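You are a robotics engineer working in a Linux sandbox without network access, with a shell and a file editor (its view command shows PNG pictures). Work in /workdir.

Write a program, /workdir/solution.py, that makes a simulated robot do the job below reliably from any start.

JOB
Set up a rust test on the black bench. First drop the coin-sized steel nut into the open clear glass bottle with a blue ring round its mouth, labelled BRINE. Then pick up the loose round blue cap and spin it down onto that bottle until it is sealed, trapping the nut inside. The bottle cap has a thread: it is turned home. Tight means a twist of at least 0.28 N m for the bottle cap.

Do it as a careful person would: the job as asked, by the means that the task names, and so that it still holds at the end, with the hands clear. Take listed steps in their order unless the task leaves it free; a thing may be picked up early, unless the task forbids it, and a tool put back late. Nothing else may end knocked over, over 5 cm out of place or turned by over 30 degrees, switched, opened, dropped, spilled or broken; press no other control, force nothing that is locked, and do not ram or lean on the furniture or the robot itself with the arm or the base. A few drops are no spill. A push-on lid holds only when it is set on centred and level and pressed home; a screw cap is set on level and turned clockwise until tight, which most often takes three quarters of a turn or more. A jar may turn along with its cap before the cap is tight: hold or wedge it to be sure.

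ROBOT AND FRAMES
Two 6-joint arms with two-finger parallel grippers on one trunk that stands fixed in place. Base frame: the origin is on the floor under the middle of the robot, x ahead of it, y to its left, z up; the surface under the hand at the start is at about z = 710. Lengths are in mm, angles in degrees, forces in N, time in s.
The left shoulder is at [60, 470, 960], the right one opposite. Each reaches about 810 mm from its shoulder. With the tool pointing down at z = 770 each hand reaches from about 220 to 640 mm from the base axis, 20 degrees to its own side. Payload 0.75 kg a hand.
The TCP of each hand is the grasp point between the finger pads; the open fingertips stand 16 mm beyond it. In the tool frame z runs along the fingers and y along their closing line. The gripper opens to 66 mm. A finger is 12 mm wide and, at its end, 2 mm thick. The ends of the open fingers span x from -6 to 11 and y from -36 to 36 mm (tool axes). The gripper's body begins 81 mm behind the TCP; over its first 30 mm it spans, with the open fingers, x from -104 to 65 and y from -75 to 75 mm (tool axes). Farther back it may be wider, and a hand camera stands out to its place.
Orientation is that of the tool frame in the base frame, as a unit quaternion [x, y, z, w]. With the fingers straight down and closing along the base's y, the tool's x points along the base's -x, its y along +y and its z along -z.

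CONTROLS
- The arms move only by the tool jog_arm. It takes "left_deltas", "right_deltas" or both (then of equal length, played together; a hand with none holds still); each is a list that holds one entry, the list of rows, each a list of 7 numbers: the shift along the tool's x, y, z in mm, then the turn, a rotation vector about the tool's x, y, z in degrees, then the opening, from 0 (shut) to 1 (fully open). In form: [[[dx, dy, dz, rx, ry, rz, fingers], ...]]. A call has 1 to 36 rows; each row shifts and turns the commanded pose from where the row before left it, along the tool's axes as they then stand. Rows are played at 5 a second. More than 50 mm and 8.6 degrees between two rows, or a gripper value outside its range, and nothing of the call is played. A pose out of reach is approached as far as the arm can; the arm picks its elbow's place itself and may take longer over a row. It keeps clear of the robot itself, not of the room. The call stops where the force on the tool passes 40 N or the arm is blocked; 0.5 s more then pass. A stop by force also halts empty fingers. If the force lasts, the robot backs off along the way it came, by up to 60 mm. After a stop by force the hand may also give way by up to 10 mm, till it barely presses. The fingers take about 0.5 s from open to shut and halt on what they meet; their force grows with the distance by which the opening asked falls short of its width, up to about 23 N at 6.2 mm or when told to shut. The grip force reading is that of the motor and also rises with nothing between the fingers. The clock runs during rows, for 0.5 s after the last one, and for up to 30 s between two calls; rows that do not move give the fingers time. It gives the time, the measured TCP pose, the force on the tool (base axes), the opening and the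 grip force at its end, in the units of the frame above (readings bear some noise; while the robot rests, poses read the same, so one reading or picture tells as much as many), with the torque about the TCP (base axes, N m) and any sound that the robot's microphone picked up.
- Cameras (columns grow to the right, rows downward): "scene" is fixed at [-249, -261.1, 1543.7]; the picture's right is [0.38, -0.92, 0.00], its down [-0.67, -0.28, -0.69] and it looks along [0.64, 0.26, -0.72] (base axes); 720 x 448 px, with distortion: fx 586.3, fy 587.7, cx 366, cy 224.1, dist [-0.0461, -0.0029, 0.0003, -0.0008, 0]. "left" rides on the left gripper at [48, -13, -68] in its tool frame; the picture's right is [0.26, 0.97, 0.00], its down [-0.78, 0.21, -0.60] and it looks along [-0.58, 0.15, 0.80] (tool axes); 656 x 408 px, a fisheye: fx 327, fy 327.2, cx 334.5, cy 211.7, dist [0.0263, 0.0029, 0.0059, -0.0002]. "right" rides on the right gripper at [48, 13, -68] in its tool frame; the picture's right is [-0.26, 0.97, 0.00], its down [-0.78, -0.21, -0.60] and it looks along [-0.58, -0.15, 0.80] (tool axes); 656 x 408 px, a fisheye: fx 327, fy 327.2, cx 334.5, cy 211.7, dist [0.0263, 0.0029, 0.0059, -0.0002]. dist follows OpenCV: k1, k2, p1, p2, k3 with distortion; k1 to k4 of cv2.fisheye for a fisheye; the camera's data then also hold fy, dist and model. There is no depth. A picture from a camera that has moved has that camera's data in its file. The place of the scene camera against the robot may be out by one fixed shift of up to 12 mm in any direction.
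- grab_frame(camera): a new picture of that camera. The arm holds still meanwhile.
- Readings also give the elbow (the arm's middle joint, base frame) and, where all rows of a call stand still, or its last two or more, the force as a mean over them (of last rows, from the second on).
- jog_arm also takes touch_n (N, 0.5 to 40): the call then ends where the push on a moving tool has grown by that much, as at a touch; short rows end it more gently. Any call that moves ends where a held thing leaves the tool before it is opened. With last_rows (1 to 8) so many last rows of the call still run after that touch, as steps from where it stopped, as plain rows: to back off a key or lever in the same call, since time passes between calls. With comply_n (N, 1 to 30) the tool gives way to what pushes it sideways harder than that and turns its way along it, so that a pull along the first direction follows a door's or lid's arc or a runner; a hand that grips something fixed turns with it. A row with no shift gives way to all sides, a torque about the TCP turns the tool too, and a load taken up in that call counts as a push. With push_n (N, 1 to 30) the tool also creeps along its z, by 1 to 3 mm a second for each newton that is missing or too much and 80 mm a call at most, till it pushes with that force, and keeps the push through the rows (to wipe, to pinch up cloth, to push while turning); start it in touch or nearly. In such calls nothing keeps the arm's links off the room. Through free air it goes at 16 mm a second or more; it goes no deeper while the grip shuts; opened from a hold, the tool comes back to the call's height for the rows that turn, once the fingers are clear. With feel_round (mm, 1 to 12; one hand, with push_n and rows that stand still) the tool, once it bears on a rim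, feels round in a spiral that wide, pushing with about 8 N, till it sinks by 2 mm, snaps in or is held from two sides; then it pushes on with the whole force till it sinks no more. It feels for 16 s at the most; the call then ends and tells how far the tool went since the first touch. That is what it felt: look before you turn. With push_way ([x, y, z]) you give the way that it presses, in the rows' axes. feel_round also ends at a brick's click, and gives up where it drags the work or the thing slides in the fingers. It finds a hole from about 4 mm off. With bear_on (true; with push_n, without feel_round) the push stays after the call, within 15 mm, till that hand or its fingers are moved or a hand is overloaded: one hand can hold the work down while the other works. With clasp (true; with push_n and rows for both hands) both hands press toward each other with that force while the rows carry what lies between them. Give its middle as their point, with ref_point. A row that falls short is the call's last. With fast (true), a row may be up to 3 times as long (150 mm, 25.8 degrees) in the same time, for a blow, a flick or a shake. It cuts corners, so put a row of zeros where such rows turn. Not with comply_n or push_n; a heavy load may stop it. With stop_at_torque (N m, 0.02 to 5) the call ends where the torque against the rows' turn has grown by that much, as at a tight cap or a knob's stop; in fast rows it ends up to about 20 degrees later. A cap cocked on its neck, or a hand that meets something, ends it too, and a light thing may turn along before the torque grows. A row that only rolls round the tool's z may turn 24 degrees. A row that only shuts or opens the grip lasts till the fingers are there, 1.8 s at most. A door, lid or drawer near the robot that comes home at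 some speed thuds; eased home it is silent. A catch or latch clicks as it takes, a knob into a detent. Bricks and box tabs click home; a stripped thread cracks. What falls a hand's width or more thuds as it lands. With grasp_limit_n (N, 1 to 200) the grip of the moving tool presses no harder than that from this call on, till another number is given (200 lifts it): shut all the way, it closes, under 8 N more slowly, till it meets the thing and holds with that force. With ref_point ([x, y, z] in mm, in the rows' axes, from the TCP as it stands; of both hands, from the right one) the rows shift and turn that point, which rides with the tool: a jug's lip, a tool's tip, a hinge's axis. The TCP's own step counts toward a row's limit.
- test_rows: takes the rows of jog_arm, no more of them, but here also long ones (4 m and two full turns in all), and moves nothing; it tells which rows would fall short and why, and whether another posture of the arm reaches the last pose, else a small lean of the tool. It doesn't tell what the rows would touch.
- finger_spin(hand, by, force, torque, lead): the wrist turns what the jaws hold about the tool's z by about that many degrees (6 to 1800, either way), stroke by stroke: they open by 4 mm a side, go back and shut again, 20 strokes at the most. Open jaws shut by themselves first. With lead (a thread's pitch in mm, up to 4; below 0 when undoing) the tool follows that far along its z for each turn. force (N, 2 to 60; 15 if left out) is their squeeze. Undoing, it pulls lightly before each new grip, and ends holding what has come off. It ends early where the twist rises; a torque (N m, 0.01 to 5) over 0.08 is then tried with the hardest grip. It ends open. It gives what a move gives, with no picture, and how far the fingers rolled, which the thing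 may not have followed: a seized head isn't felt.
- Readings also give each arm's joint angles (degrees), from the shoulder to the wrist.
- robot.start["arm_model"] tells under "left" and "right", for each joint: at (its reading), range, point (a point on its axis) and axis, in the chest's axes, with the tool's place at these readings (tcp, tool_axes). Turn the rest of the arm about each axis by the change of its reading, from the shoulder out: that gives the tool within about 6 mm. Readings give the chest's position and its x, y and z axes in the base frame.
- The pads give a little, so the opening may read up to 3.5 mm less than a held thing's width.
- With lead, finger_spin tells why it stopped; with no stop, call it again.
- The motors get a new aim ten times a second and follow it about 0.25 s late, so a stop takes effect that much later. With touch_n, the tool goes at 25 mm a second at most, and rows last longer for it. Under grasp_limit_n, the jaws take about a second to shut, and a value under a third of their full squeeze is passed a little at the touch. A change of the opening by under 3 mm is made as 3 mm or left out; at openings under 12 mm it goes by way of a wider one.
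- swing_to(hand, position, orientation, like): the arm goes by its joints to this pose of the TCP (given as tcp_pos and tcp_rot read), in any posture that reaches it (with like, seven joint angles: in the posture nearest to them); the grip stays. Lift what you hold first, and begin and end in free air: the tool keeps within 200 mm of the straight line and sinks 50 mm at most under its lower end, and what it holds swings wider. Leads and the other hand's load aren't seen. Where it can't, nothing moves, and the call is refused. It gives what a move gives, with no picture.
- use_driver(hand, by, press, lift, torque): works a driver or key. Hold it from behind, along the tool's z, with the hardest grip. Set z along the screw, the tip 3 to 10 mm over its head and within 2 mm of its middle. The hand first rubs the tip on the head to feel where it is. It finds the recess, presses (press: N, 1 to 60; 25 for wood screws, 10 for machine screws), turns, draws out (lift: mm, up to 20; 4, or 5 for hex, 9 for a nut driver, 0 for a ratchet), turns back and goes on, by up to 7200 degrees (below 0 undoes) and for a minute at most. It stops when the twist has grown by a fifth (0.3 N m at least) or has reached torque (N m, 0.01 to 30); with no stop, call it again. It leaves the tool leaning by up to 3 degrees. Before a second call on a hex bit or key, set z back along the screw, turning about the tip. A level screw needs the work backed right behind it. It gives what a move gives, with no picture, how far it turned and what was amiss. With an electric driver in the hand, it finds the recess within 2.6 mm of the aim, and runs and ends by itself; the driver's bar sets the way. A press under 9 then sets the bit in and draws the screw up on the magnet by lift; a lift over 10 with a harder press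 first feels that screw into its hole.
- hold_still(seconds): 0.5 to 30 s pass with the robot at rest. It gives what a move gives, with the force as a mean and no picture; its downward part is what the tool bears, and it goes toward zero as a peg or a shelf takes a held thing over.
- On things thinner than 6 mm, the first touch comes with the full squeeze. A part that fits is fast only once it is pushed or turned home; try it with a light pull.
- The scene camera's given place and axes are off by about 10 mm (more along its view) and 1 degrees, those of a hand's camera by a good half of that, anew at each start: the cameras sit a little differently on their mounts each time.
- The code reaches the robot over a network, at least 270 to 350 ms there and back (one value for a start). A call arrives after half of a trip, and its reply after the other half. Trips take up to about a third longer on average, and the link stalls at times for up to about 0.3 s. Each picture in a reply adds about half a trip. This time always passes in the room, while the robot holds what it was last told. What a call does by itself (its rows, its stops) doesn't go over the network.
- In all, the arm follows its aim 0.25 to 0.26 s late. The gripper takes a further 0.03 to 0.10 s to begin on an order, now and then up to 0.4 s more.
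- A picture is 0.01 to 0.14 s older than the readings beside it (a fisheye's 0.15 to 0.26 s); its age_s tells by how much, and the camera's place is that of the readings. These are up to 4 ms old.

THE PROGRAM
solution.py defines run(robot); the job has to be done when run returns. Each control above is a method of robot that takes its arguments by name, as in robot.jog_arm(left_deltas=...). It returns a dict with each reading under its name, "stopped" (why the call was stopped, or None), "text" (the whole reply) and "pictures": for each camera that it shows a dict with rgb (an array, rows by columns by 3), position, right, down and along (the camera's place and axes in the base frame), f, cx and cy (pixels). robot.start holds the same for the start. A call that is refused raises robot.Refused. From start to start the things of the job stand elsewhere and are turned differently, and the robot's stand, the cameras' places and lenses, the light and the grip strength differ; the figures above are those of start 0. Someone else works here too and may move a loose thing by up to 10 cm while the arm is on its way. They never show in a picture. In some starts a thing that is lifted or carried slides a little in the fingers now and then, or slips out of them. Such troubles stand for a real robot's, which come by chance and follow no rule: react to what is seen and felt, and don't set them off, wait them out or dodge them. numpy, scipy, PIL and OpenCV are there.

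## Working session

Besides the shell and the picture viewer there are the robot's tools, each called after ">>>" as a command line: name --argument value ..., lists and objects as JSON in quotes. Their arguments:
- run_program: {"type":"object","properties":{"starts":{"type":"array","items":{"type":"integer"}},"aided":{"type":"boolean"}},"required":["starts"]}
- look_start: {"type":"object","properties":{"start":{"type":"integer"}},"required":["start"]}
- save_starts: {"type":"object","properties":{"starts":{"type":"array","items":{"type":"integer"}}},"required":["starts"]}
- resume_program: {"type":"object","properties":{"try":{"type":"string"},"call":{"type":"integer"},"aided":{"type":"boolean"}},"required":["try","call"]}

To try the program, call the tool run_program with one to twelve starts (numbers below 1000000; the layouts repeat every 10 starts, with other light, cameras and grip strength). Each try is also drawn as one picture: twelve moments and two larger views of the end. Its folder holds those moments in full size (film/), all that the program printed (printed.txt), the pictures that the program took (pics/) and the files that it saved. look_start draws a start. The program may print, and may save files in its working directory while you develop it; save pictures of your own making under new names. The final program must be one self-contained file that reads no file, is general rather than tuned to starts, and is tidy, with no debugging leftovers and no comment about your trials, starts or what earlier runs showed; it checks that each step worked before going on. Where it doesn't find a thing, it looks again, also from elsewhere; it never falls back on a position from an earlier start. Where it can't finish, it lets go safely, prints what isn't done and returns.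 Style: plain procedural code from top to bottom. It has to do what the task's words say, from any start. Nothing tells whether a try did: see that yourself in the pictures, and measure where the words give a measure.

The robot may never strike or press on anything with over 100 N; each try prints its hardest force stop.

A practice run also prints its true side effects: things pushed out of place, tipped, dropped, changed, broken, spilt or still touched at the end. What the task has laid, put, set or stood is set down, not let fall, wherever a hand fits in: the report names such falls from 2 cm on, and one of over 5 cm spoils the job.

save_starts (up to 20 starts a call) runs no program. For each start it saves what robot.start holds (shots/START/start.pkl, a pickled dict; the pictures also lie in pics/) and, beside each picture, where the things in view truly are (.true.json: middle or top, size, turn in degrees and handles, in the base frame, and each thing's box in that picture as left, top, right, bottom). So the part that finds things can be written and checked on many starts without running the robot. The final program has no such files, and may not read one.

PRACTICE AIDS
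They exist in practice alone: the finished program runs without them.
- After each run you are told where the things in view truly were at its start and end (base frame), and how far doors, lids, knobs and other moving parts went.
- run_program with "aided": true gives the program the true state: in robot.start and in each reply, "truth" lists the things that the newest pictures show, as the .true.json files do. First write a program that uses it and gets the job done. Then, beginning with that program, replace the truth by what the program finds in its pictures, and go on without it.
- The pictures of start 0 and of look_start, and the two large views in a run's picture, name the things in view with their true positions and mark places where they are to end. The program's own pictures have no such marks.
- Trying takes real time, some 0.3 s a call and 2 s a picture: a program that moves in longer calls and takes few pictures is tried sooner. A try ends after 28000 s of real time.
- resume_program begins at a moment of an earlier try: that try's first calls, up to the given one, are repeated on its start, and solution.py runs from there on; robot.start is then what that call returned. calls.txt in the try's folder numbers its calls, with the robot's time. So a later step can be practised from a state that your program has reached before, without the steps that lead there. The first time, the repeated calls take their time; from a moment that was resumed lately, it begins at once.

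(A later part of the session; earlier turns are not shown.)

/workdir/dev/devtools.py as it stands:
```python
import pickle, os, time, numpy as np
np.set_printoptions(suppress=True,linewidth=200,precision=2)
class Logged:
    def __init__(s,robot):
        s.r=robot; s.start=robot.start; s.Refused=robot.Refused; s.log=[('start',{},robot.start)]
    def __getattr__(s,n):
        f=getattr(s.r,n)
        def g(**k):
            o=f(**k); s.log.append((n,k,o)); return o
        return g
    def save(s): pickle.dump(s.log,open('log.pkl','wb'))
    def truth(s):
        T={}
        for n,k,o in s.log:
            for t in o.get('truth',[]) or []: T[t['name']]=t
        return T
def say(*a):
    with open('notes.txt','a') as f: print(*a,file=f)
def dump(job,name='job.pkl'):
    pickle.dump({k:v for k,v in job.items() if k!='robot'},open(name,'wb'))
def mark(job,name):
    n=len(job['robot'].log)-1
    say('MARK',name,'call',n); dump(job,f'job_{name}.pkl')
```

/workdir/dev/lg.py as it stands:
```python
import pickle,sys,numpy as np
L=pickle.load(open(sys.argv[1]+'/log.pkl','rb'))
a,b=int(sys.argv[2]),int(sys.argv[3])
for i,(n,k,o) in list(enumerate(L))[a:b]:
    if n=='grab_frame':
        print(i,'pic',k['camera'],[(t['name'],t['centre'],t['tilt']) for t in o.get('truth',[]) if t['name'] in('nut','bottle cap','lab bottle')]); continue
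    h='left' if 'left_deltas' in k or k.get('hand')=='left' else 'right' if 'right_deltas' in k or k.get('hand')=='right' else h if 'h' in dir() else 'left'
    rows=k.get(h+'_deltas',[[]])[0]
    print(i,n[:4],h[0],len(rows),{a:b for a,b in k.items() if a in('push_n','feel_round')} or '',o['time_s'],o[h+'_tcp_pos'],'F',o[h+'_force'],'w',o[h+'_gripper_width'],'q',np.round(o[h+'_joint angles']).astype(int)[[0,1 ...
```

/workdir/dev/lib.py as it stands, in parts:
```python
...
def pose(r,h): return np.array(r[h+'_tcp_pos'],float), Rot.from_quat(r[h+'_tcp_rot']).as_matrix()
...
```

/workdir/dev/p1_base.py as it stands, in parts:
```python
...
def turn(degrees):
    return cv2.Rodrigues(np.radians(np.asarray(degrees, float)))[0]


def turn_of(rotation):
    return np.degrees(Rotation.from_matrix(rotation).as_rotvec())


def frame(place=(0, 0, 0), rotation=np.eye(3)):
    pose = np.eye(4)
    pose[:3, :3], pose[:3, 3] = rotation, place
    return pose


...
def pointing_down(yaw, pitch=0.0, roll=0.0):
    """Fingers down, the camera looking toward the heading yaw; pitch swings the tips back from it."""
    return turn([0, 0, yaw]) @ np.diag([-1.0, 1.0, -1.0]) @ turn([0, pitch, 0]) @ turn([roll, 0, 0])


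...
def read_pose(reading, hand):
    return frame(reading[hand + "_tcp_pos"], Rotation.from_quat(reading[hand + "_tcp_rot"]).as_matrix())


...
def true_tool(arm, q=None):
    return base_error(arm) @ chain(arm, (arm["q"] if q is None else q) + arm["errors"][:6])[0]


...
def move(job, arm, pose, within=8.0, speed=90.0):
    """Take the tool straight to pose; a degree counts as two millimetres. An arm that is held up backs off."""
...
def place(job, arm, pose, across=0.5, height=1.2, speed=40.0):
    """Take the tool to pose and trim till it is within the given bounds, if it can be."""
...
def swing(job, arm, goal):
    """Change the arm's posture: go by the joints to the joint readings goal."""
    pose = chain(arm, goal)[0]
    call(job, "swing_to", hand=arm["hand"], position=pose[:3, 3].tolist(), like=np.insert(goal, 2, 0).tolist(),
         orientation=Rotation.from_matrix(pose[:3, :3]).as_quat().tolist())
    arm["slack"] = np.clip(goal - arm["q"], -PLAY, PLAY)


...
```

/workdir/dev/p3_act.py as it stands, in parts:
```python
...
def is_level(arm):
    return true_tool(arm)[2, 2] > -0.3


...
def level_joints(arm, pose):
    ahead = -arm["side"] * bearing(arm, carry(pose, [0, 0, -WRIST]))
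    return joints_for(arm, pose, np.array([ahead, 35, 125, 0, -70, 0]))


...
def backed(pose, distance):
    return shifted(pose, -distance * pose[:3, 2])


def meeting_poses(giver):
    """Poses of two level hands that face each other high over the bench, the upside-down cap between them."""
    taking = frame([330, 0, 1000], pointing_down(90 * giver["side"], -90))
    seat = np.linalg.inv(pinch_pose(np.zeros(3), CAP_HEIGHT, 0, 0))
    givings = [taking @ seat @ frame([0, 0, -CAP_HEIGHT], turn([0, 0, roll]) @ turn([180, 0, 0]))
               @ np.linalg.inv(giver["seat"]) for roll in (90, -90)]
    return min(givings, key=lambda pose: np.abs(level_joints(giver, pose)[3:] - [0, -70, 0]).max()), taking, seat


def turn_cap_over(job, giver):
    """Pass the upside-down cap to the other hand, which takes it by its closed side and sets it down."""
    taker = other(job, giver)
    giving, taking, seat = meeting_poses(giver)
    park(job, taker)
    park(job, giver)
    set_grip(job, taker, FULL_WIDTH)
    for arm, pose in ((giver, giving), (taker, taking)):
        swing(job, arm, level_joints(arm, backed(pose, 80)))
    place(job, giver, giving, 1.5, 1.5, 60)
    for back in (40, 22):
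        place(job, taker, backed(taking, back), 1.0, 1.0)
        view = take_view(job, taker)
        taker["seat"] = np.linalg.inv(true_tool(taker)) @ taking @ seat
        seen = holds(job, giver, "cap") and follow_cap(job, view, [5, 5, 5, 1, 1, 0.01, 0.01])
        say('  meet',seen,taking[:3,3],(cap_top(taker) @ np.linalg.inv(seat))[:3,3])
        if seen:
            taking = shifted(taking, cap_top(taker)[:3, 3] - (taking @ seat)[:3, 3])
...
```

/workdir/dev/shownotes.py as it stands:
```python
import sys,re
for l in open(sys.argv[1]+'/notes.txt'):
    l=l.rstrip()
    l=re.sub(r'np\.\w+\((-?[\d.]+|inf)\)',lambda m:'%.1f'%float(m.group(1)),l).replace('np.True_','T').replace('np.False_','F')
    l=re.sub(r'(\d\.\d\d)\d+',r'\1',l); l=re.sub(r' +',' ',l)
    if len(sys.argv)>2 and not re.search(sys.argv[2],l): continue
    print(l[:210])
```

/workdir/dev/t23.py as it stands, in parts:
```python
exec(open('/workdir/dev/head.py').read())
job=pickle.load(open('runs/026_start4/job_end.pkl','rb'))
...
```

```bash
cd /workdir && python3 - <<'E'
p='dev/p3_act.py'; s=open(p).read()
s=s.replace('''    taking = frame([330, 0, 1000], pointing_down(90 * giver["side"], -90))''','''    taking = frame([330, 0, 1000], pointing_down(0, 0, -90 * giver["side"]))''')
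s=s.replace('''    return min(givings, key=lambda pose: np.abs(level_joints(giver, pose)[3:] - [0, -70, 0]).max()), taking, seat''','''    return max(givings, key=lambda pose: pose[2, 0]), taking, seat''')
s=s.replace('''        swing(job, arm, level_joints(arm, backed(pose, 80)))
    place(job, giver''','''        move(job, arm, backed(pose, 80))
    place(job, giver''')
s=s.replace('''    return true_tool(arm)[2, 2] > -0.3
''','''    """Whether the wrist is bent up, as it is for holding the bottle from the side."""
    return true_tool(arm)[2, 2] > -0.3 and arm["q"][4] < 0
''')
open(p,'w').write(s)
exec(open('/workdir/dev/head.py').read())
print(pointing_down(0,0,-90), turn([90,0,0])@pointing_down(0))
E
```

```text
[[-1.  0.  0.]
 [ 0.  0.  1.]
 [ 0.  1. -0.]] [[-1.  0.  0.]
 [ 0.  0.  1.]
 [ 0.  1. -0.]]
```

>>> run_program --starts '[4,0]' --aided true

```text
start 4: the program ran to its end; ended at 645 s after 275 calls; force stops 0; side effects: none; picture: runs/028_start4/film.png
truly, at the start (base frame, mm): nut middle [427.0, -74.0, 714.0], turned -165.0 degrees; lab bottle middle [291.0, -2.0, 780.0], turned 120.0 degrees; bottle cap middle [300.0, 120.0, 718.0], turned -90.0 degrees; marker pen middle [471.0, 147.0, 719.0], turned -176.0 degrees; marker cap middle [476.0, 96.0, 718.0], turned -176.0 degrees; stirrer plate heat dial middle [573.0, 145.0, 760.0], turned to 270.0 degrees (shut 270.0, open 0.0); stirrer plate stir dial middle [573.0, 55.0, 760.0], turned to 0.0 degrees (shut 0.0, open 180.0); conical flask middle [530.0, -70.0, 782.0], turned -90.0 degrees; small lab beaker middle [561.0, 271.0, 748.0], turned -120.0 degrees; medium lab beaker middle [510.0, 360.0, 757.0], turned -80.0 degrees
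truly, at the end (base frame, mm): nut middle [427.0, -74.0, 714.0], turned -165.0 degrees; lab bottle middle [291.0, -2.0, 780.0], turned 120.0 degrees; bottle cap middle [242.0, -159.0, 718.0], turned 179.0 degrees; medium lab beaker middle [510.0, 360.0, 757.0], turned -80.0 degrees; pad of report forms middle [490.0, -340.0, 714.0], turned -85.0 degrees; marker pen middle [471.0, 147.0, 719.0], turned -176.0 degrees; small lab beaker middle [561.0, 271.0, 748.0], turned -120.0 degrees; petri dish middle [500.0, -190.0, 717.0], turned -90.0 degrees; first strip end middle [470.0, 454.0, 711.0], turned to 0.0 degrees (shut 0.0, open 90.0); blue bottle cap middle [660.0, 400.0, 878.0], turned -90.0 degrees; marker cap middle [476.0, 96.0, 718.0], turned -176.0 degrees; second strip end middle [501.0, 469.0, 711.0], turned to 0.0 degrees (shut 0.0, open 90.0); stirrer plate heat dial middle [573.0, 145.0, 760.0], turned to 270.0 degrees (shut 270.0, open 0.0); aluminium strip middle [470.0, 504.0, 711.0], turned -90.0 degrees; third strip end middle [538.0, 457.0, 711.0], turned to 0.0 degrees (shut 0.0, open 90.0); conical flask middle [530.0, -70.0, 782.0], turned -90.0 degrees
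truly, parts that move: stirrer plate heat dial turns from 270 (shut) to 0 (open) degrees: 270 at the start, 270 to 270 on the way, 270 at the end; stirrer plate stir dial turns from 0 (shut) to 180 (open) degrees: 0 at the start, 0 to 0 on the way, 0 at the end; first strip end turns from 0 (shut) to 90 (open) degrees: 0 at the start, 0 to 0 on the way, 0 at the end; second strip end turns from 0 (shut) to 90 (open) degrees: 0 at the start, 0 to 0 on the way, 0 at the end; third strip end turns from 0 (shut) to 90 (open) degrees: 0 at the start, 0 to 0 on the way, 0 at the end; lab balance tare button slides from 0 (shut) to 2 (open) mm: -0 at the start, -0 to -0 on the way, -0 at the end; lab balance side door slides from 0 (shut) to 108 (open) mm: 0 at the start, 0 to 0 on the way, 0 at the end
FAIL Blocked('the right arm was held up on its way')

start 0: the program ran to its end; ended at 710 s after 317 calls; force stops 0; side effects: none; picture: runs/028_start0/film.png
truly, at the start (base frame, mm): nut middle [319.0, -261.0, 714.0], turned -38.0 degrees; lab bottle middle [279.0, -83.0, 780.0], turned 129.0 degrees; bottle cap middle [300.0, 70.0, 718.0], turned -90.0 degrees; marker cap middle [476.0, 46.0, 718.0], turned -176.0 degrees; marker pen middle [471.0, 97.0, 719.0], turned -176.0 degrees; conical flask middle [530.0, -120.0, 782.0], turned -90.0 degrees; stirrer plate stir dial middle [573.0, 5.0, 760.0], turned to 0.0 degrees (shut 0.0, open 180.0); stirrer plate heat dial middle [573.0, 95.0, 760.0], turned to 270.0 degrees (shut 270.0, open 0.0); small lab beaker middle [561.0, 221.0, 748.0], turned -120.0 degrees
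truly, at the end (base frame, mm): nut middle [319.0, -261.0, 714.0], turned -38.0 degrees; lab bottle middle [277.0, -80.0, 780.0], turned 126.0 degrees; bottle cap middle [277.0, -80.0, 846.0], turned -100.0 degrees; medium lab beaker middle [510.0, 310.0, 757.0], turned -80.0 degrees; first strip end middle [470.0, 404.0, 711.0], turned to 0.0 degrees (shut 0.0, open 90.0); pad of report forms middle [490.0, -390.0, 714.0], turned -85.0 degrees; aluminium strip middle [470.0, 454.0, 711.0], turned -90.0 degrees; small lab beaker middle [561.0, 221.0, 748.0], turned -120.0 degrees; second strip end middle [501.0, 419.0, 711.0], turned to 0.0 degrees (shut 0.0, open 90.0); petri dish middle [500.0, -240.0, 717.0], turned -90.0 degrees; marker pen middle [471.0, 97.0, 719.0], turned -176.0 degrees; blue bottle cap middle [660.0, 350.0, 878.0], turned -90.0 degrees; third strip end middle [538.0, 407.0, 711.0], turned to 0.0 degrees (shut 0.0, open 90.0); aluminium strip middle [501.0, 469.0, 711.0], turned -90.0 degrees; conical flask middle [530.0, -120.0, 782.0], turned -90.0 degrees; aluminium strip middle [538.0, 457.0, 711.0], turned -90.0 degrees
truly, parts that move: stirrer plate stir dial turns from 0 (shut) to 180 (open) degrees: 0 at the start, 0 to 0 on the way, 0 at the end; stirrer plate heat dial turns from 270 (shut) to 0 (open) degrees: 270 at the start, 270 to 270 on the way, 270 at the end; first strip end turns from 0 (shut) to 90 (open) degrees: 0 at the start, 0 to 0 on the way, 0 at the end; second strip end turns from 0 (shut) to 90 (open) degrees: 0 at the start, 0 to 0 on the way, 0 at the end; third strip end turns from 0 (shut) to 90 (open) degrees: 0 at the start, 0 to 0 on the way, 0 at the end; green buffer plunger slides from 0 (shut) to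 19 (open) mm: -0 at the start, -0 to -0 on the way, -0 at the end; fourth strip end turns from 0 (shut) to 90 (open) degrees: 0 at the start, 0 to 0 on the way, 0 at the end; lab balance tare button slides from 0 (shut) to 2 (open) mm: -0 at the start, -0 to -0 on the way, -0 at the end
```

```bash
cd /workdir && python3 dev/shownotes.py runs/028_start4 | cut -c1-260 | tail -40; echo ======; python3 dev/shownotes.py runs/028_start0 | grep -v 'turned' | cut -c1-260 | tail -50
```

```text
right [ 1.76 0.19 0.2 -2.91 -4.96 1.97 -2.4 3.4 -2.25 -0.36 -0.36 -2.37 0.26 7.47 0.04 -0.87 0.05]
nut [433.93 -68.16 718. 13.74]
cap [304.24 123.5 726. -0. 0. 20.81 12.8 ]
bottle [297.32 1.51 834.75 0. -0. 20.76 1.51]
MARK cal call 84
plan cap (8.7, 'left', 50.0, 0, T)
 gripped cap [303.01 124.12 726.55] [303.69 123.4 727.5 ] 40.3
TRUTH dropped t=270 ('nut', ([427.0, -74.0, 714.0], -165.0, 0, [710.0, 718.0])) ('bottle cap', ([299.0, 95.0, 718.0], -47.0, 180, [710.0, 726.0])) ('lab bottle', ([291.0, -2.0, 780.0], 120.0, 0, [710.0, 850.0])
[303.78 99.07 726. -0. -0. 20.85 13.89]
MARK dropped call 123
plan cap (34.9, 'left', -140.0, -14, T)
 gripped cap [304.36 100.2 727.28] [305.45 100.04 728.48] 40.5
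 held [ 0.02 -0.65 0. -0. -0. 20.95 14.55] 0.79 352
 inside 0.60
 held [ 1.72 4.37 0.47 -1.81 -0.19 20.95 14.55] 0.83 382
 meet True [ 330. 0. 1000.] [ 331.71 -0.47 1004.42]
 held [ 0.08 -0.3 0.91 -3.92 -0.14 20.95 14.55] 0.87 463
 meet True [ 331.72 -0.47 1004.37] [ 331.79 -1.37 1004.17]
 taken 40.9
plan cap (28.3, 'right', 0.0, 12, T)
 gripped cap [ 251.08 -156.96 727.7 ] [ 251.69 -156.85 728.4 ] 40.5
 held [ 0.04 0.2 0. -0. -0. 20.34 11.72] 0.79 315
 inside 0.97
 held [ 3.81 -0.69 -4.48 0.02 2.73 20.34 11.72] 0.46 352
 bring False [ 3.81 -0.69 -4.48] [0.02 2.73 0. ] [296.47 1.56 834.75 0. -0. 20.76 1.51] [293.41 3.2 890.16]
 held [-4.48 0.79 3.81 0.28 -5.18 20.34 11.72] 0.58 209
 bring True [-0.48 0.1 -0.46] [ 0.3 -2.44 -0.01] None [301.02 2.07 873.98]
 held [ 2.39 -0.84 -4.7 -0.16 -2.03 20.33 11.72] 0.48 368
 bring False [ 2.1 -0.71 -5.06] [ 0.14 -4.47 -0.02] [296.57 1.37 834.75 0. 0. 20.64 1.49] [293.19 1.82 887.17]
 held [-3.36 0.46 4.87 0.15 -1.83 20.33 11.72] 0.66 327
 bring True [-1.62 -0.26 -0.47] [ 0.29 -6.3 -0.01] None [300.07 1.06 873.02]
FAIL Blocked('the right arm was held up on its way') Traceback (most recent call last):
 File "<string>", line 26, in rest
 File "p3_act", line 537, in set_cap_on
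 File "p3_act", line 466, in bring_cap
 File "p3_act", line 43, in go_over
 File "p1_base", line 251, in move
<run_path>.Blocked: the right arm was held up on its way

TRUTH end t=644 ('nut', ([427.0, -74.0, 714.0], -165.0, 0, [710.0, 718.0])) ('bottle cap', ([242.0, -159.0, 718.0], 179.0, 0, [710.0, 726.0])) ('lab bottle', ([291.0, -2.0, 780.0], 120.0, 0, [710.0, 850.0]))
======
left [ 0.78 0.22 0.16 -5.25 3.47 5.15 -0.25 -1.6 -0.6 0.44 -0.14 6.04 -3.74 -12.74 -0.01 -0.48 -0.13]
right [ 0.63 0.11 -0.07 0.86 -0.37 -0.12 0.25 1.6 -3.7 0.2 -0.15 4.89 2.97 2.33 0.13 0.32 -0.02]
nut [ 318.11 -253.65 718. 23.36]
cap [294.01 75.59 726. -0. 0. 20.92 13.44]
bottle [275.5 -77.51 834.75 -0. -0. 20.64 1.5 ]
MARK cal call 82
plan cap (18.3, 'right', 80.0, -14, T)
 gripped cap [293.75 73.28 728.23] [293.05 72.84 728.48] 40.6
TRUTH dropped t=256 ('nut', ([319.0, -261.0, 714.0], -38.0, 0, [710.0, 718.0])) ('bottle cap', ([307.0, 68.0, 718.0], 74.0, 180, [710.0, 726.0])) ('lab bottle', ([279.0, -83.0, 780.0], 129.0, 0, [710.0, 850.0])
[301.32 74.29 726. 0. 0. 20.92 13.81]
MARK dropped call 114
plan cap (18.0, 'right', 70.0, -14, T)
 gripped cap [300.05 72.6 728.29] [300.32 71.77 728.48] 40.3
 held [ 1.36 0.62 0. 0. -0. 21.01 15.45] 0.87 290
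 inside 0.70
 held [ 3.43 -1.06 -2.06 -0.43 -0.57 21.01 15.45] 0.91 293
 meet True [ 330. 0. 1000.] [ 333.41 -2.06 1001.05]
 held [-0.53 0.16 1.31 -0.47 -0.78 21.01 15.45] 0.87 341
 meet True [ 333.43 -2.06 1001.06] [ 332.88 -0.75 1000.89]
 taken 40.6
plan cap (17.8, 'left', -60.0, -14, T)
 gripped cap [309.25 42.06 727.68] [309.46 41.7 728.48] 40.0
 held [-0.89 0.36 0. -0. -0. 20.78 14.71] 0.83 255
 inside 0.98
 held [ 0.63 0.09 -0.56 -0.13 -1.27 20.78 14.71] 0.79 210
 bring False [ 0.63 0.09 -0.56] [-0.13 -1.27 0. ] [275.3 -77.05 834.75 -0. -0. 20.63 1.5 ] [275.01 -76.41 892.98]
 held [ 0.19 0.06 -0.33 -0.2 -0.68 20.78 14.71] 0.62 191
 bring True [ 0.83 0.15 -0.89] [-0.33 -1.95 -0. ] [275.26 -77.25 834.75 -0. -0. 20.63 1.5 ] [275.5 -77.39 868.74]
MARK over call 222
 sink [0.2 0.2 1.5] [-0.6 -1.2 0.6] [-1. -0.1 -1.1] [ 0.9 0.2 -4.6] [ 0.3 0.5 -10.3]
 started [274.97 -75.86 854.56] [-1.5, 2.1, 5.7]
TRUTH on t=540 ('nut', ([319.0, -261.0, 714.0], -38.0, 0, [710.0, 718.0])) ('bottle cap', ([278.0, -81.0, 848.0], 125.0, 0, [840.0, 856.0])) ('lab bottle', ([278.0, -81.0, 780.0], 126.0, 0, [710.0, 850.0]))
MARK on call 246
turn plan (6.2, 'right', -160.0, 0, 280, -98.5)
 hold width 62.1
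MARK held call 277
stroke 264.19 True
TWIST None
TRUTH tight t=677 ('nut', ([319.0, -261.0, 714.0], -38.0, 0, [710.0, 718.0])) ('bottle cap', ([278.0, -81.0, 846.0], -100.0, 0, [838.0, 854.0])) ('lab bottle', ([278.0, -81.0, 780.0], 126.0, 0, [710.0, 850.0]))
TRUTH end t=709 ('nut', ([319.0, -261.0, 714.0], -38.0, 0, [710.0, 718.0])) ('bottle cap', ([277.0, -80.0, 846.0], -100.0, 0, [838.0, 854.0])) ('lab bottle', ([277.0, -80.0, 780.0], 126.0, 0, [710.0, 850.0]))
```

View /workdir/runs/028_start4/film.png

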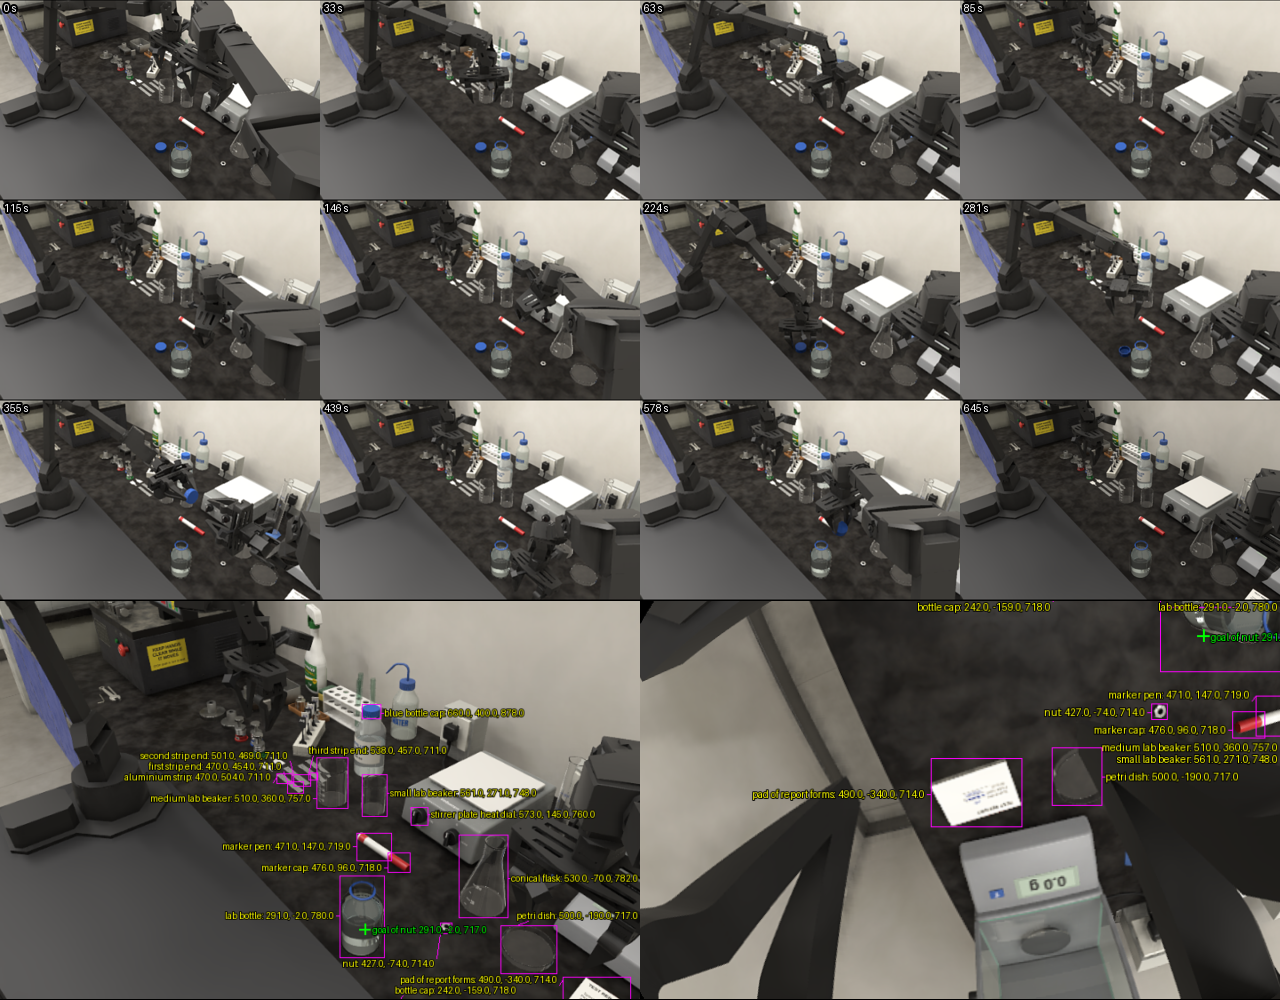

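```bash
cd /workdir && python3 dev/lg.py runs/028_start4 205 275 | cut -c1-200; cat dev/mont.py; ls runs/028_start4/pics | tail -20
```

```text
205 jog_ r 3  465.0 [247.0, -168.9, 737.5] F [-2.5, -2.3, 2.9] w 57.5 q [51, 35, 110, 17, 49, 39] 
206 jog_ r 3  466.4 [245.5, -168.1, 737.6] F [-2.2, -2.2, 2.7] w 57.5 q [51, 35, 110, 18, 49, 38] 
207 jog_ r 3  467.9 [245.7, -167.9, 737.5] F [1.4, 0.7, 2.0] w 57.5 q [51, 35, 110, 18, 49, 38] 
208 hold r 0  469.4 [245.6, -168.0, 737.4] F [0.4, 1.7, 2.4] w 57.5 q [51, 35, 110, 18, 49, 38] 
209 pic right [('nut', [427.0, -74.0, 714.0], 0), ('lab bottle', [291.0, -2.0, 780.0], 0), ('bottle cap', [241.0, -160.0, 718.0], 0)]
210 jog_ r 4  472.7 [245.9, -167.9, 737.1] F [1.4, 1.2, 4.4] w 40.5 q [51, 35, 110, 18, 48, 38] 
211 hold r 0  474.2 [245.9, -167.9, 737.1] F [1.8, 1.8, 4.0] w 40.5 q [51, 35, 110, 18, 48, 38] 
212 pic right [('nut', [427.0, -74.0, 714.0], 0), ('lab bottle', [291.0, -2.0, 780.0], 0), ('bottle cap', [241.0, -160.0, 718.0], 0)]
213 jog_ r 8  477.9 [246.0, -169.9, 760.1] F [8.4, 11.0, -11.0] w 40.5 q [51, 31, 110, 16, 52, 40] 
214 jog_ r 7  480.1 [245.4, -168.6, 767.1] F [8.4, 11.7, -9.1] w 40.5 q [51, 30, 111, 17, 53, 40] 
215 jog_ r 15  484.0 [243.2, -173.1, 905.2] F [-0.7, 0.3, -9.6] w 40.5 q [51, 13, 106, 14, 74, 44] 
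216 jog_ r 35  491.9 [300.6, -20.6, 909.2] F [-7.8, -19.1, 0.2] w 40.3 q [65, 32, 73, -8, 73, -75] 
217 jog_ r 13  495.3 [298.6, -18.1, 902.1] F [1.7, 2.9, 5.5] w 40.3 q [65, 32, 73, -8, 71, -121] 
218 hold r 0  496.7 [298.4, -18.3, 901.6] F [1.0, 1.4, 5.8] w 40.3 q [65, 32, 73, -8, 71, -121] 
219 hold r 0  498.2 [298.4, -18.5, 901.0] F [0.8, 0.9, 4.4] w 40.3 q [65, 32, 73, -8, 71, -121] 
220 hold r 0  499.6 [298.2, -18.6, 900.5] F [-0.8, -0.2, 4.0] w 40.3 q [65, 32, 73, -8, 71, -121] 
221 hold r 0  501.1 [298.0, -18.6, 900.3] F [0.6, -1.2, 3.2] w 40.3 q [65, 33, 74, -8, 71, -121] 
222 pic right [('nut', [427.0, -74.0, 714.0], 0), ('lab bottle', [291.0, -2.0, 780.0], 0), ('bottle cap', [292.0, 0.0, 886.0], 0)]
223 jog_ r 9  505.6 [299.2, -19.3, 882.2] F [-10.2, -18.1, -0.5] w 40.3 q [64, 35, 73, -6, 71, -123] 
224 jog_ r 3  507.1 [300.5, -19.3, 880.9] F [-10.1, -18.4, 0.2] w 40.3 q [64, 35, 73, -6, 71, -123] 
225 hold r 0  508.6 [300.7, -19.0, 881.0] F [-9.0, -16.8, -0.2] w 40.3 q [64, 35, 73, -6, 71, -123] 
226 pic right [('nut', [427.0, -74.0, 714.0], 0), ('lab bottle', [291.0, -2.0, 780.0], 0), ('bottle cap', [294.0, -1.0, 866.0], 3)]
227 jog_ r 8  512.6 [300.9, -20.1, 889.7] F [-2.1, -3.2, -8.2] w 40.3 q [64, 35, 71, -6, 74, -124] 
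228 jog_ r 8  515.0 [301.4, -19.3, 899.5] F [2.2, 1.6, -7.8] w 40.3 q [64, 34, 71, -5, 74, -124] 
229 jog_ r 25  521.0 [308.2, -79.7, 954.5] F [14.2, 21.0, 1.8] w 40.3 q [56, 25, 75, 4, 84, -35] 
230 hold r 0  522.4 [308.1, -79.9, 954.6] F [11.7, 18.0, 0.5] w 40.3 q [56, 25, 75, 4, 84, -35] 
231 pic right [('nut', [427.0, -74.0, 714.0], 0), ('lab bottle', [291.0, -2.0, 780.0], 0), ('bottle cap', [304.0, -63.0, 938.0], 13)]
232 jog_ r 23  529.4 [289.9, -68.5, 963.9] F [-3.7, -7.6, -0.2] w 40.3 q [57, 26, 72, 8, 88, 56] 
233 jog_ r 7  531.7 [287.4, -68.7, 955.4] F [2.4, 3.4, 6.3] w 40.3 q [57, 27, 73, 8, 87, 56] 
234 hold r 0  533.2 [287.2, -68.9, 954.9] F [1.4, 0.8, 4.5] w 40.3 q [57, 27, 73, 8, 87, 56] 
235 hold r 0  534.7 [287.1, -69.2, 954.7] F [0.7, 0.8, 5.3] w 40.3 q [57, 27, 73, 8, 87, 56] 
236 pic right [('nut', [427.0, -74.0, 714.0], 0), ('lab bottle', [291.0, -2.0, 780.0], 0), ('bottle cap', [282.0, -54.0, 936.0], 7)]
237 jog_ r 33  543.9 [296.2, -20.6, 890.2] F [3.7, 6.1, 1.8] w 40.3 q [66, 33, 75, -10, 70, -63] 
238 jog_ r 15  547.8 [296.6, -20.7, 897.2] F [8.3, 20.9, -2.0] w 40.3 q [66, 32, 76, -10, 69, -120] 
239 hold r 0  549.2 [296.5, -20.8, 897.4] F [8.4, 19.8, -2.5] w 40.3 q [66, 32, 76, -10, 69, -120] 
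240 pic right [('nut', [427.0, -74.0, 714.0], 0), ('lab bottle', [291.0, -2.0, 780.0], 0), ('bottle cap', [291.0, -1.0, 884.0], 3)]
241 jog_ r 8  553.1 [301.9, -20.0, 890.2] F [2.9, 3.7, 4.6] w 40.3 q [66, 31, 78, -13, 65, -117] 
242 jog_ r 7  555.3 [300.8, -21.1, 883.0] F [2.6, 4.9, 5.4] w 40.3 q [66, 32, 79, -13, 65, -117] 
243 jog_ r 3  556.9 [300.0, -21.9, 879.1] F [-1.6, -5.1, 2.5] w 40.3 q [66, 32, 79, -13, 65, -117] 
244 jog_ r 3  558.3 [299.7, -21.9, 878.6] F [-1.9, -4.5, 3.6] w 40.3 q [67, 32, 79, -13, 65, -117] 
245 jog_ r 3  559.8 [299.8, -21.8, 878.0] F [3.4, 6.5, 5.8] w 40.3 q [67, 32, 79, -13, 64, -117] 
246 jog_ r 3  561.3 [299.9, -22.4, 877.5] F [3.3, 5.9, 0.6] w 40.3 q [67, 32, 79, -14, 65, -116] 
247 jog_ r 3  562.8 [300.0, -21.9, 877.4] F [3.1, 10.5, 1.3] w 40.3 q [67, 32, 79, -14, 64, -116] 
248 jog_ r 3  564.2 [300.7, -22.2, 877.8] F [1.3, 3.5, -3.0] w 40.3 q [66, 32, 79, -14, 64, -116] 
249 hold r 0  565.6 [300.7, -22.3, 877.9] F [1.9, 4.6, -2.4] w 40.3 q [66, 32, 79, -14, 64, -116] 
250 pic right [('nut', [427.0, -74.0, 714.0], 0), ('lab bottle', [291.0, -2.0, 780.0], 0), ('bottle cap', [294.0, -3.0, 865.0], 1)]
251 jog_ r 8  570.1 [299.5, -26.1, 886.6] F [-1.6, -0.3, -9.6] w 40.3 q [66, 32, 78, -13, 68, -117] 
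252 jog_ r 8  572.6 [300.9, -21.7, 900.8] F [0.7, -2.4, -9.7] w 40.3 q [66, 31, 77, -13, 68, -118] 
253 jog_ r 25  578.4 [308.4, -78.0, 957.0] F [13.6, 20.2, 1.8] w 40.3 q [56, 25, 75, 4, 84, -35] 
254 hold r 0  579.9 [308.4, -78.3, 957.1] F [11.9, 18.3, 1.0] w 40.3 q [56, 25, 75, 4, 84, -35] 
255 pic right [('nut', [427.0, -74.0, 714.0], 0), ('lab bottle', [291.0, -2.0, 780.0], 0), ('bottle cap', [304.0, -62.0, 940.0], 19)]
256 jog_ r 23  587.0 [288.5, -70.1, 961.0] F [-4.8, -6.6, 1.2] w 40.3 q [57, 26, 73, 8, 87, 56] 
257 jog_ r 7  589.3 [287.3, -69.0, 954.0] F [-8.8, -14.9, -2.4] w 40.3 q [57, 27, 73, 8, 88, 56] 
258 hold r 0  590.8 [287.4, -68.7, 954.1] F [-9.1, -14.5, -2.1] w 40.3 q [57, 27, 73, 8, 88, 56] 
259 pic right [('nut', [427.0, -74.0, 714.0], 0), ('lab bottle', [291.0, -2.0, 780.0], 0), ('bottle cap', [282.0, -53.0, 935.0], 13)]
260 jog_ r 33  600.5 [295.5, -23.9, 879.3] F [9.1, 21.5, -2.3] w 40.3 q [67, 33, 78, -14, 67, -63] 
261 jog_ r 12  603.7 [295.5, -25.1, 880.4] F [0.3, 2.2, -1.9] w 40.3 q [67, 33, 78, -14, 68, -60] 
262 jog_ l 4  605.5 [295.9, 291.3, 1019.9] F [0.4, -0.6, 0.4] w 65.9 q [34, -13, 112, 4, 78, 34] 
263 jog_ r 8  608.0 [294.8, -27.4, 888.0] F [-0.3, -1.5, -8.7] w 40.3 q [67, 33, 76, -13, 70, -60] 
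264 jog_ r 8  610.4 [295.6, -24.4, 903.7] F [6.0, 16.5, -3.1] w 40.3 q [67, 31, 76, -13, 71, -61] 
265 jog_ r 32  617.7 [246.1, -170.2, 909.5] F [11.4, 12.5, -2.0] w 40.3 q [51, 12, 105, 14, 74, 45] 
266 jog_ r 20  622.6 [246.8, -165.9, 755.7] F [0.1, -3.8, 6.2] w 40.3 q [51, 31, 111, 18, 50, 40] 
267 jog_ r 6  624.6 [245.8, -167.2, 750.6] F [-5.6, -6.9, 6.7] w 40.3 q [51, 32, 111, 18, 49, 40] 
268 jog_ r 9  627.3 [245.9, -166.8, 741.2] F [-6.9, -8.2, 14.8] w 40.3 q [51, 34, 111, 18, 48, 39] 
269 jog_ r 4  629.1 [245.3, -168.2, 737.5] F [-6.5, -7.1, 7.1] w 58.4 q [51, 34, 111, 18, 48, 39] 
270 jog_ r 8  631.6 [243.8, -170.1, 759.6] F [5.9, 8.5, -9.3] w 58.4 q [51, 31, 111, 17, 52, 40] 
271 jog_ r 7  634.0 [245.7, -168.0, 768.5] F [9.3, 11.7, -10.0] w 58.4 q [51, 30, 111, 17, 52, 40] 
272 jog_ r 15  637.8 [242.8, -172.7, 905.3] F [-0.3, 0.5, -9.9] w 58.4 q [51, 13, 106, 14, 74, 46] 
273 jog_ r 4  639.7 [243.2, -172.4, 906.4] F [-1.6, -0.2, -8.9] w 65.9 q [51, 13, 106, 14, 74, 46] 
274 jog_ r 19  644.3 [288.6, -311.5, 1016.0] F [7.7, 6.7, -0.7] w 65.9 q [32, -12, 112, 4, 85, 31] 
import sys
from PIL import Image, ImageDraw
def mont(files,out,cols=2,scale=1.0,crop=None,gamma=1.0):
    ims=[Image.open(f).convert('RGB') for f in files]
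    if crop: ims=[i.crop(crop) for i in ims]
    if gamma!=1: ims=[i.point(lambda v:255*(v/255)**gamma) for i in ims]
    ims=[i.resize((int(i.width*scale),int(i.height*scale)),Image.LANCZOS) for i in ims]
    w=max(i.width for i in ims);h=max(i.height for i in ims)
    W=Image.new('RGB',(w*cols,h*((len(ims)+cols-1)//cols)))
    for k,(i,f) in enumerate(zip(ims,files)):
        ImageDraw.Draw(i).text((3,3),f.replace('runs/','').replace('/pics','')[-34:],fill=(255,255,0))
        W.paste(i,((k%cols)*w,(k//cols)*h))
    W.save(out)
if __name__=='__main__':
    mont(sys.argv[3:],'/workdir/pics/m0.png',int(sys.argv[1]),float(sys.argv[2]))
251_right.json
251_right.png
262_right.json
262_right.png
266_right.json
266_right.png
272_right.json
272_right.png
277_right.json
277_right.png
282_right.json
282_right.png
292_right.json
292_right.png
298_right.json
298_right.png
302_right.json
302_right.png
320_scene.json
320_scene.png
```

```bash
cd /workdir && ls runs/028_start4/pics/*.png | tail -14 | xargs -n1 basename | tr '\n' ' '; P=runs/028_start4/pics; python3 dev/mont.py 2 1 $P/251_right.png $P/262_right.png $P/266_right.png $P/282_right.png $P/292_right.png $P/277_right.png
```

```text
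225_right.png 230_right.png 233_right.png 248_right.png 251_right.png 262_right.png 266_right.png 272_right.png 277_right.png 282_right.png 292_right.png 298_right.png 302_right.png 320_scene.png 
```

View /workdir/pics/m0.png

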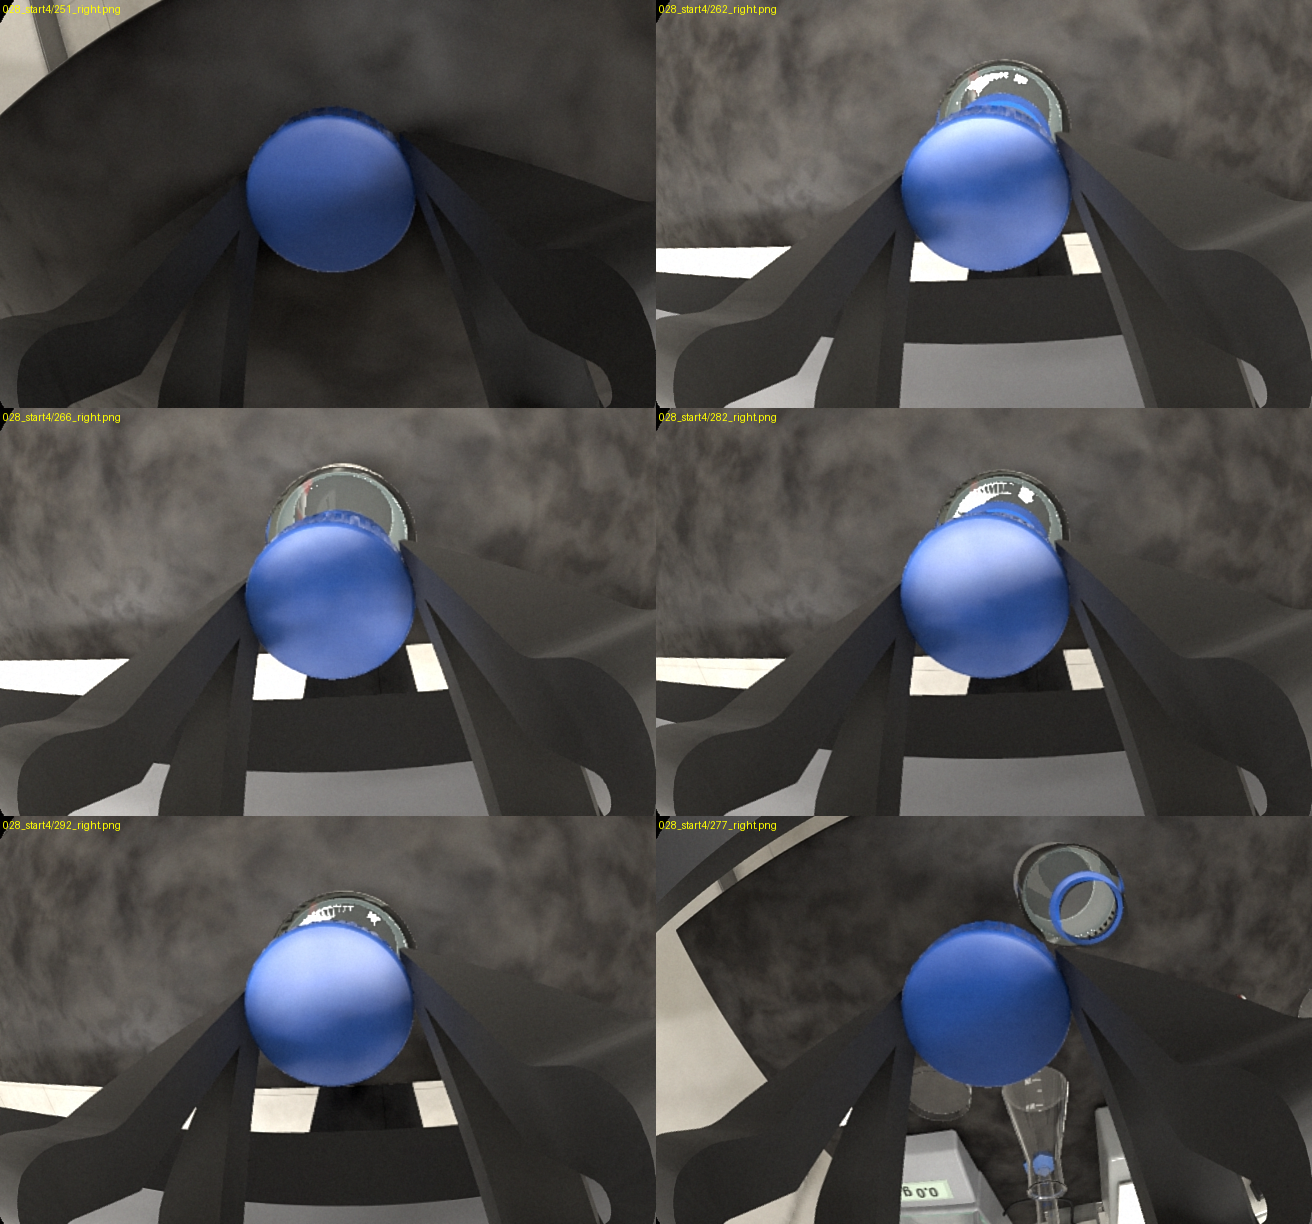

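```bash
cd /workdir && python3 - <<'E'
exec(open('/workdir/dev/head.py').read())
L=pickle.load(open('runs/028_start4/log.pkl','rb'))
job=pickle.load(open('runs/028_start4/job_end.pkl','rb'))
for i in (216,217,229,232,233,237,238,253,256,257,260,261,263):
    n,k,o=L[i]; rows=np.array(k['right_deltas'][0])
    j=i-1
    while 'right_tcp_pos' not in L[j][2]: j-=1
    P=read_pose(L[j][2],'right'); P0=P.copy()
    for r in rows: P=P@frame(r[:3],turn(r[3:6]))
    E=read_pose(o,'right')
    print(i,len(rows),'from',P0[:3,3],'cmd',P[:3,3],'got',E[:3,3],'err',E[:3,3]-P[:3,3],turn_of(E[:3,:3]@P[:3,:3].T),o['stopped'], np.array(o['right_joint angles']))
print(L[260][2]['text'][:600]); print(L[261][2]['text'][:600])
E
sed -n 256,266p runs/028_start4/calls.txt
```

```text
216 35 from [ 243.2 -173.1  905.2] cmd [296.99 -21.12 891.88] got [300.6 -20.6 909.2] err [ 3.61  0.52 17.32] [ 0.96 -1.2  -0.54] None [ 65.   32.    0.   72.7  -8.5  72.8 -74.9]
217 13 from [300.6 -20.6 909.2] cmd [297.05 -22.13 898.67] got [298.6 -18.1 902.1] err [1.55 4.03 3.43] [ 0.81 -0.66 -0.23] None [  65.2   32.5    0.    73.3   -8.2   71.4 -121.1]
229 25 from [301.4 -19.3 899.5] cmd [307.51 -81.42 950.07] got [308.2 -79.7 954.5] err [0.69 1.72 4.43] [ 0.76 -0.21  0.69] None [ 56.1  25.2   0.   74.9   3.5  84.1 -34.9]
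232 23 from [308.1 -79.9 954.6] cmd [288.48 -67.08 947.73] got [289.9 -68.5 963.9] err [ 1.42 -1.42 16.17] [ 1.65 -0.94 -0.22] None [56.9 25.9  0.  72.3  7.8 87.5 56. ]
233 7 from [289.9 -68.5 963.9] cmd [287.16 -70.57 951.56] got [287.4 -68.7 955.4] err [0.24 1.87 3.84] [ 0.61 -0.42 -0.27] None [57.1 26.6  0.  72.9  7.7 87.2 56.3]
237 33 from [287.1 -69.2 954.7] cmd [296.89 -20.06 900.42] got [296.2 -20.6 890.2] err [ -0.69  -0.54 -10.22] [-1.31  0.8  -0.63] None [ 66.   33.    0.   74.9 -10.3  70.1 -63.3]
238 15 from [296.2 -20.6 890.2] cmd [298.5  -19.93 909.16] got [296.6 -20.7 897.2] err [ -1.9   -0.77 -11.96] [-1.    0.54  0.42] None [  66.    31.6    0.    76.   -10.3   68.9 -119.6]
253 25 from [300.9 -21.7 900.8] cmd [308.34 -79.87 952.12] got [308.4 -78.  957. ] err [0.06 1.87 4.88] [ 0.91 -0.11  0.73] None [ 56.1  25.1   0.   74.7   3.6  83.9 -35. ]
256 23 from [308.4 -78.3 957.1] cmd [287.34 -68.81 945.6 ] got [288.5 -70.1 961. ] err [ 1.16 -1.29 15.4 ] [ 1.68 -1.07 -0.06] None [56.9 25.9  0.  73.   7.7 87.3 55.8]
257 7 from [288.5 -70.1 961. ] cmd [288.17 -69.04 953.65] got [287.3 -69.  954. ] err [-0.87  0.04  0.35] [-0.09  0.05 -0.11] None [57.1 26.9  0.  72.8  7.7 87.5 56.3]
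260 33 from [287.4 -68.7 954.1] cmd [295.8  -23.33 897.28] got [295.5 -23.9 879.3] err [ -0.3   -0.57 -17.98] [-1.69  1.1  -0.61] None [ 67.4  32.7   0.   78.2 -14.5  66.9 -63.2]
261 12 from [295.5 -23.9 879.3] cmd [295.78 -25.42 872.06] got [295.5 -25.1 880.4] err [-0.28  0.32  8.34] [ 0.75 -0.54  0.86] None [ 67.   32.7   0.   77.9 -13.5  67.5 -59.6]
263 8 from [295.6 -25.1 880.6] cmd [295.59 -24.41 901.27] got [294.8 -27.4 888. ] err [ -0.79  -2.99 -13.27] [-1.38  0.5  -0.75] None [ 67.   32.6   0.   76.4 -13.3  70.4 -59.7]
time_s: 600.5
left_tcp_pos: [295.9, 291.3, 1019.9]
left_tcp_rot: [-0.002, 0.999, -0.044, -0.002]
left_force: [-0.7, -0.9, 0.1]
left_moment: [0.05, 0.02, 0.01]
left_gripper_width: 65.9
left_grip_force: 0.0
left_joint angles: [34.2, -13.2, 0.0, 112.1, 4.5, 78.4, 33.5]
left_elbow: [51.1, 476.0, 1266.2]
right_tcp_pos: [295.5, -23.9, 879.3]
right_tcp_rot: [0.921, -0.372, 0.115, -0.024]
right_force: [9.1, 21.5, -2.3]
right_moment: [-0.25, 0.21, -0.15]
right_gripper_width: 40.3
right_grip_force: 32.9
right_joint angles: [67.4, 32.7, 0.0, 78.2, -14.5, 66.9, -63.2]
right_elbow: [141.9, -274.1, 1179.9]

time_s: 603.7
left_tcp_pos: [295.9, 291.3, 1019.9]
left_tcp_rot: [-0.002, 0.999, -0.044, -0.002]
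left_force: [-0.1, -0.8, -0.3]
left_moment: [-0.01, 0.0, 0.04]
left_gripper_width: 65.9
left_grip_force: 0.1
left_joint angles: [34.2, -13.2, 0.0, 112.1, 4.5, 78.4, 33.5]
left_elbow: [51.1, 476.0, 1266.2]
right_tcp_pos: [295.5, -25.1, 880.4]
right_tcp_rot: [0.906, -0.408, 0.108, -0.024]
right_force: [0.3, 2.2, -1.9]
right_moment: [0.13, -0.11, 0.07]
right_gripper_width: 40.3
right_grip_force: 33.2
right_joint angles: [67.0, 32.7, 0.0, 77.9, -13.5, 67.5, -59.6]
right_elbow: [143.2, -274.8, 1180.2]
r
256 587.0 s jog_arm
257 589.3 s jog_arm
258 590.8 s hold_still
259 591.1 s grab_frame
260 600.5 s jog_arm
261 603.7 s jog_arm
262 605.5 s jog_arm
263 608.0 s jog_arm
264 610.4 s jog_arm
265 617.7 s jog_arm
266 622.6 s jog_arm
```

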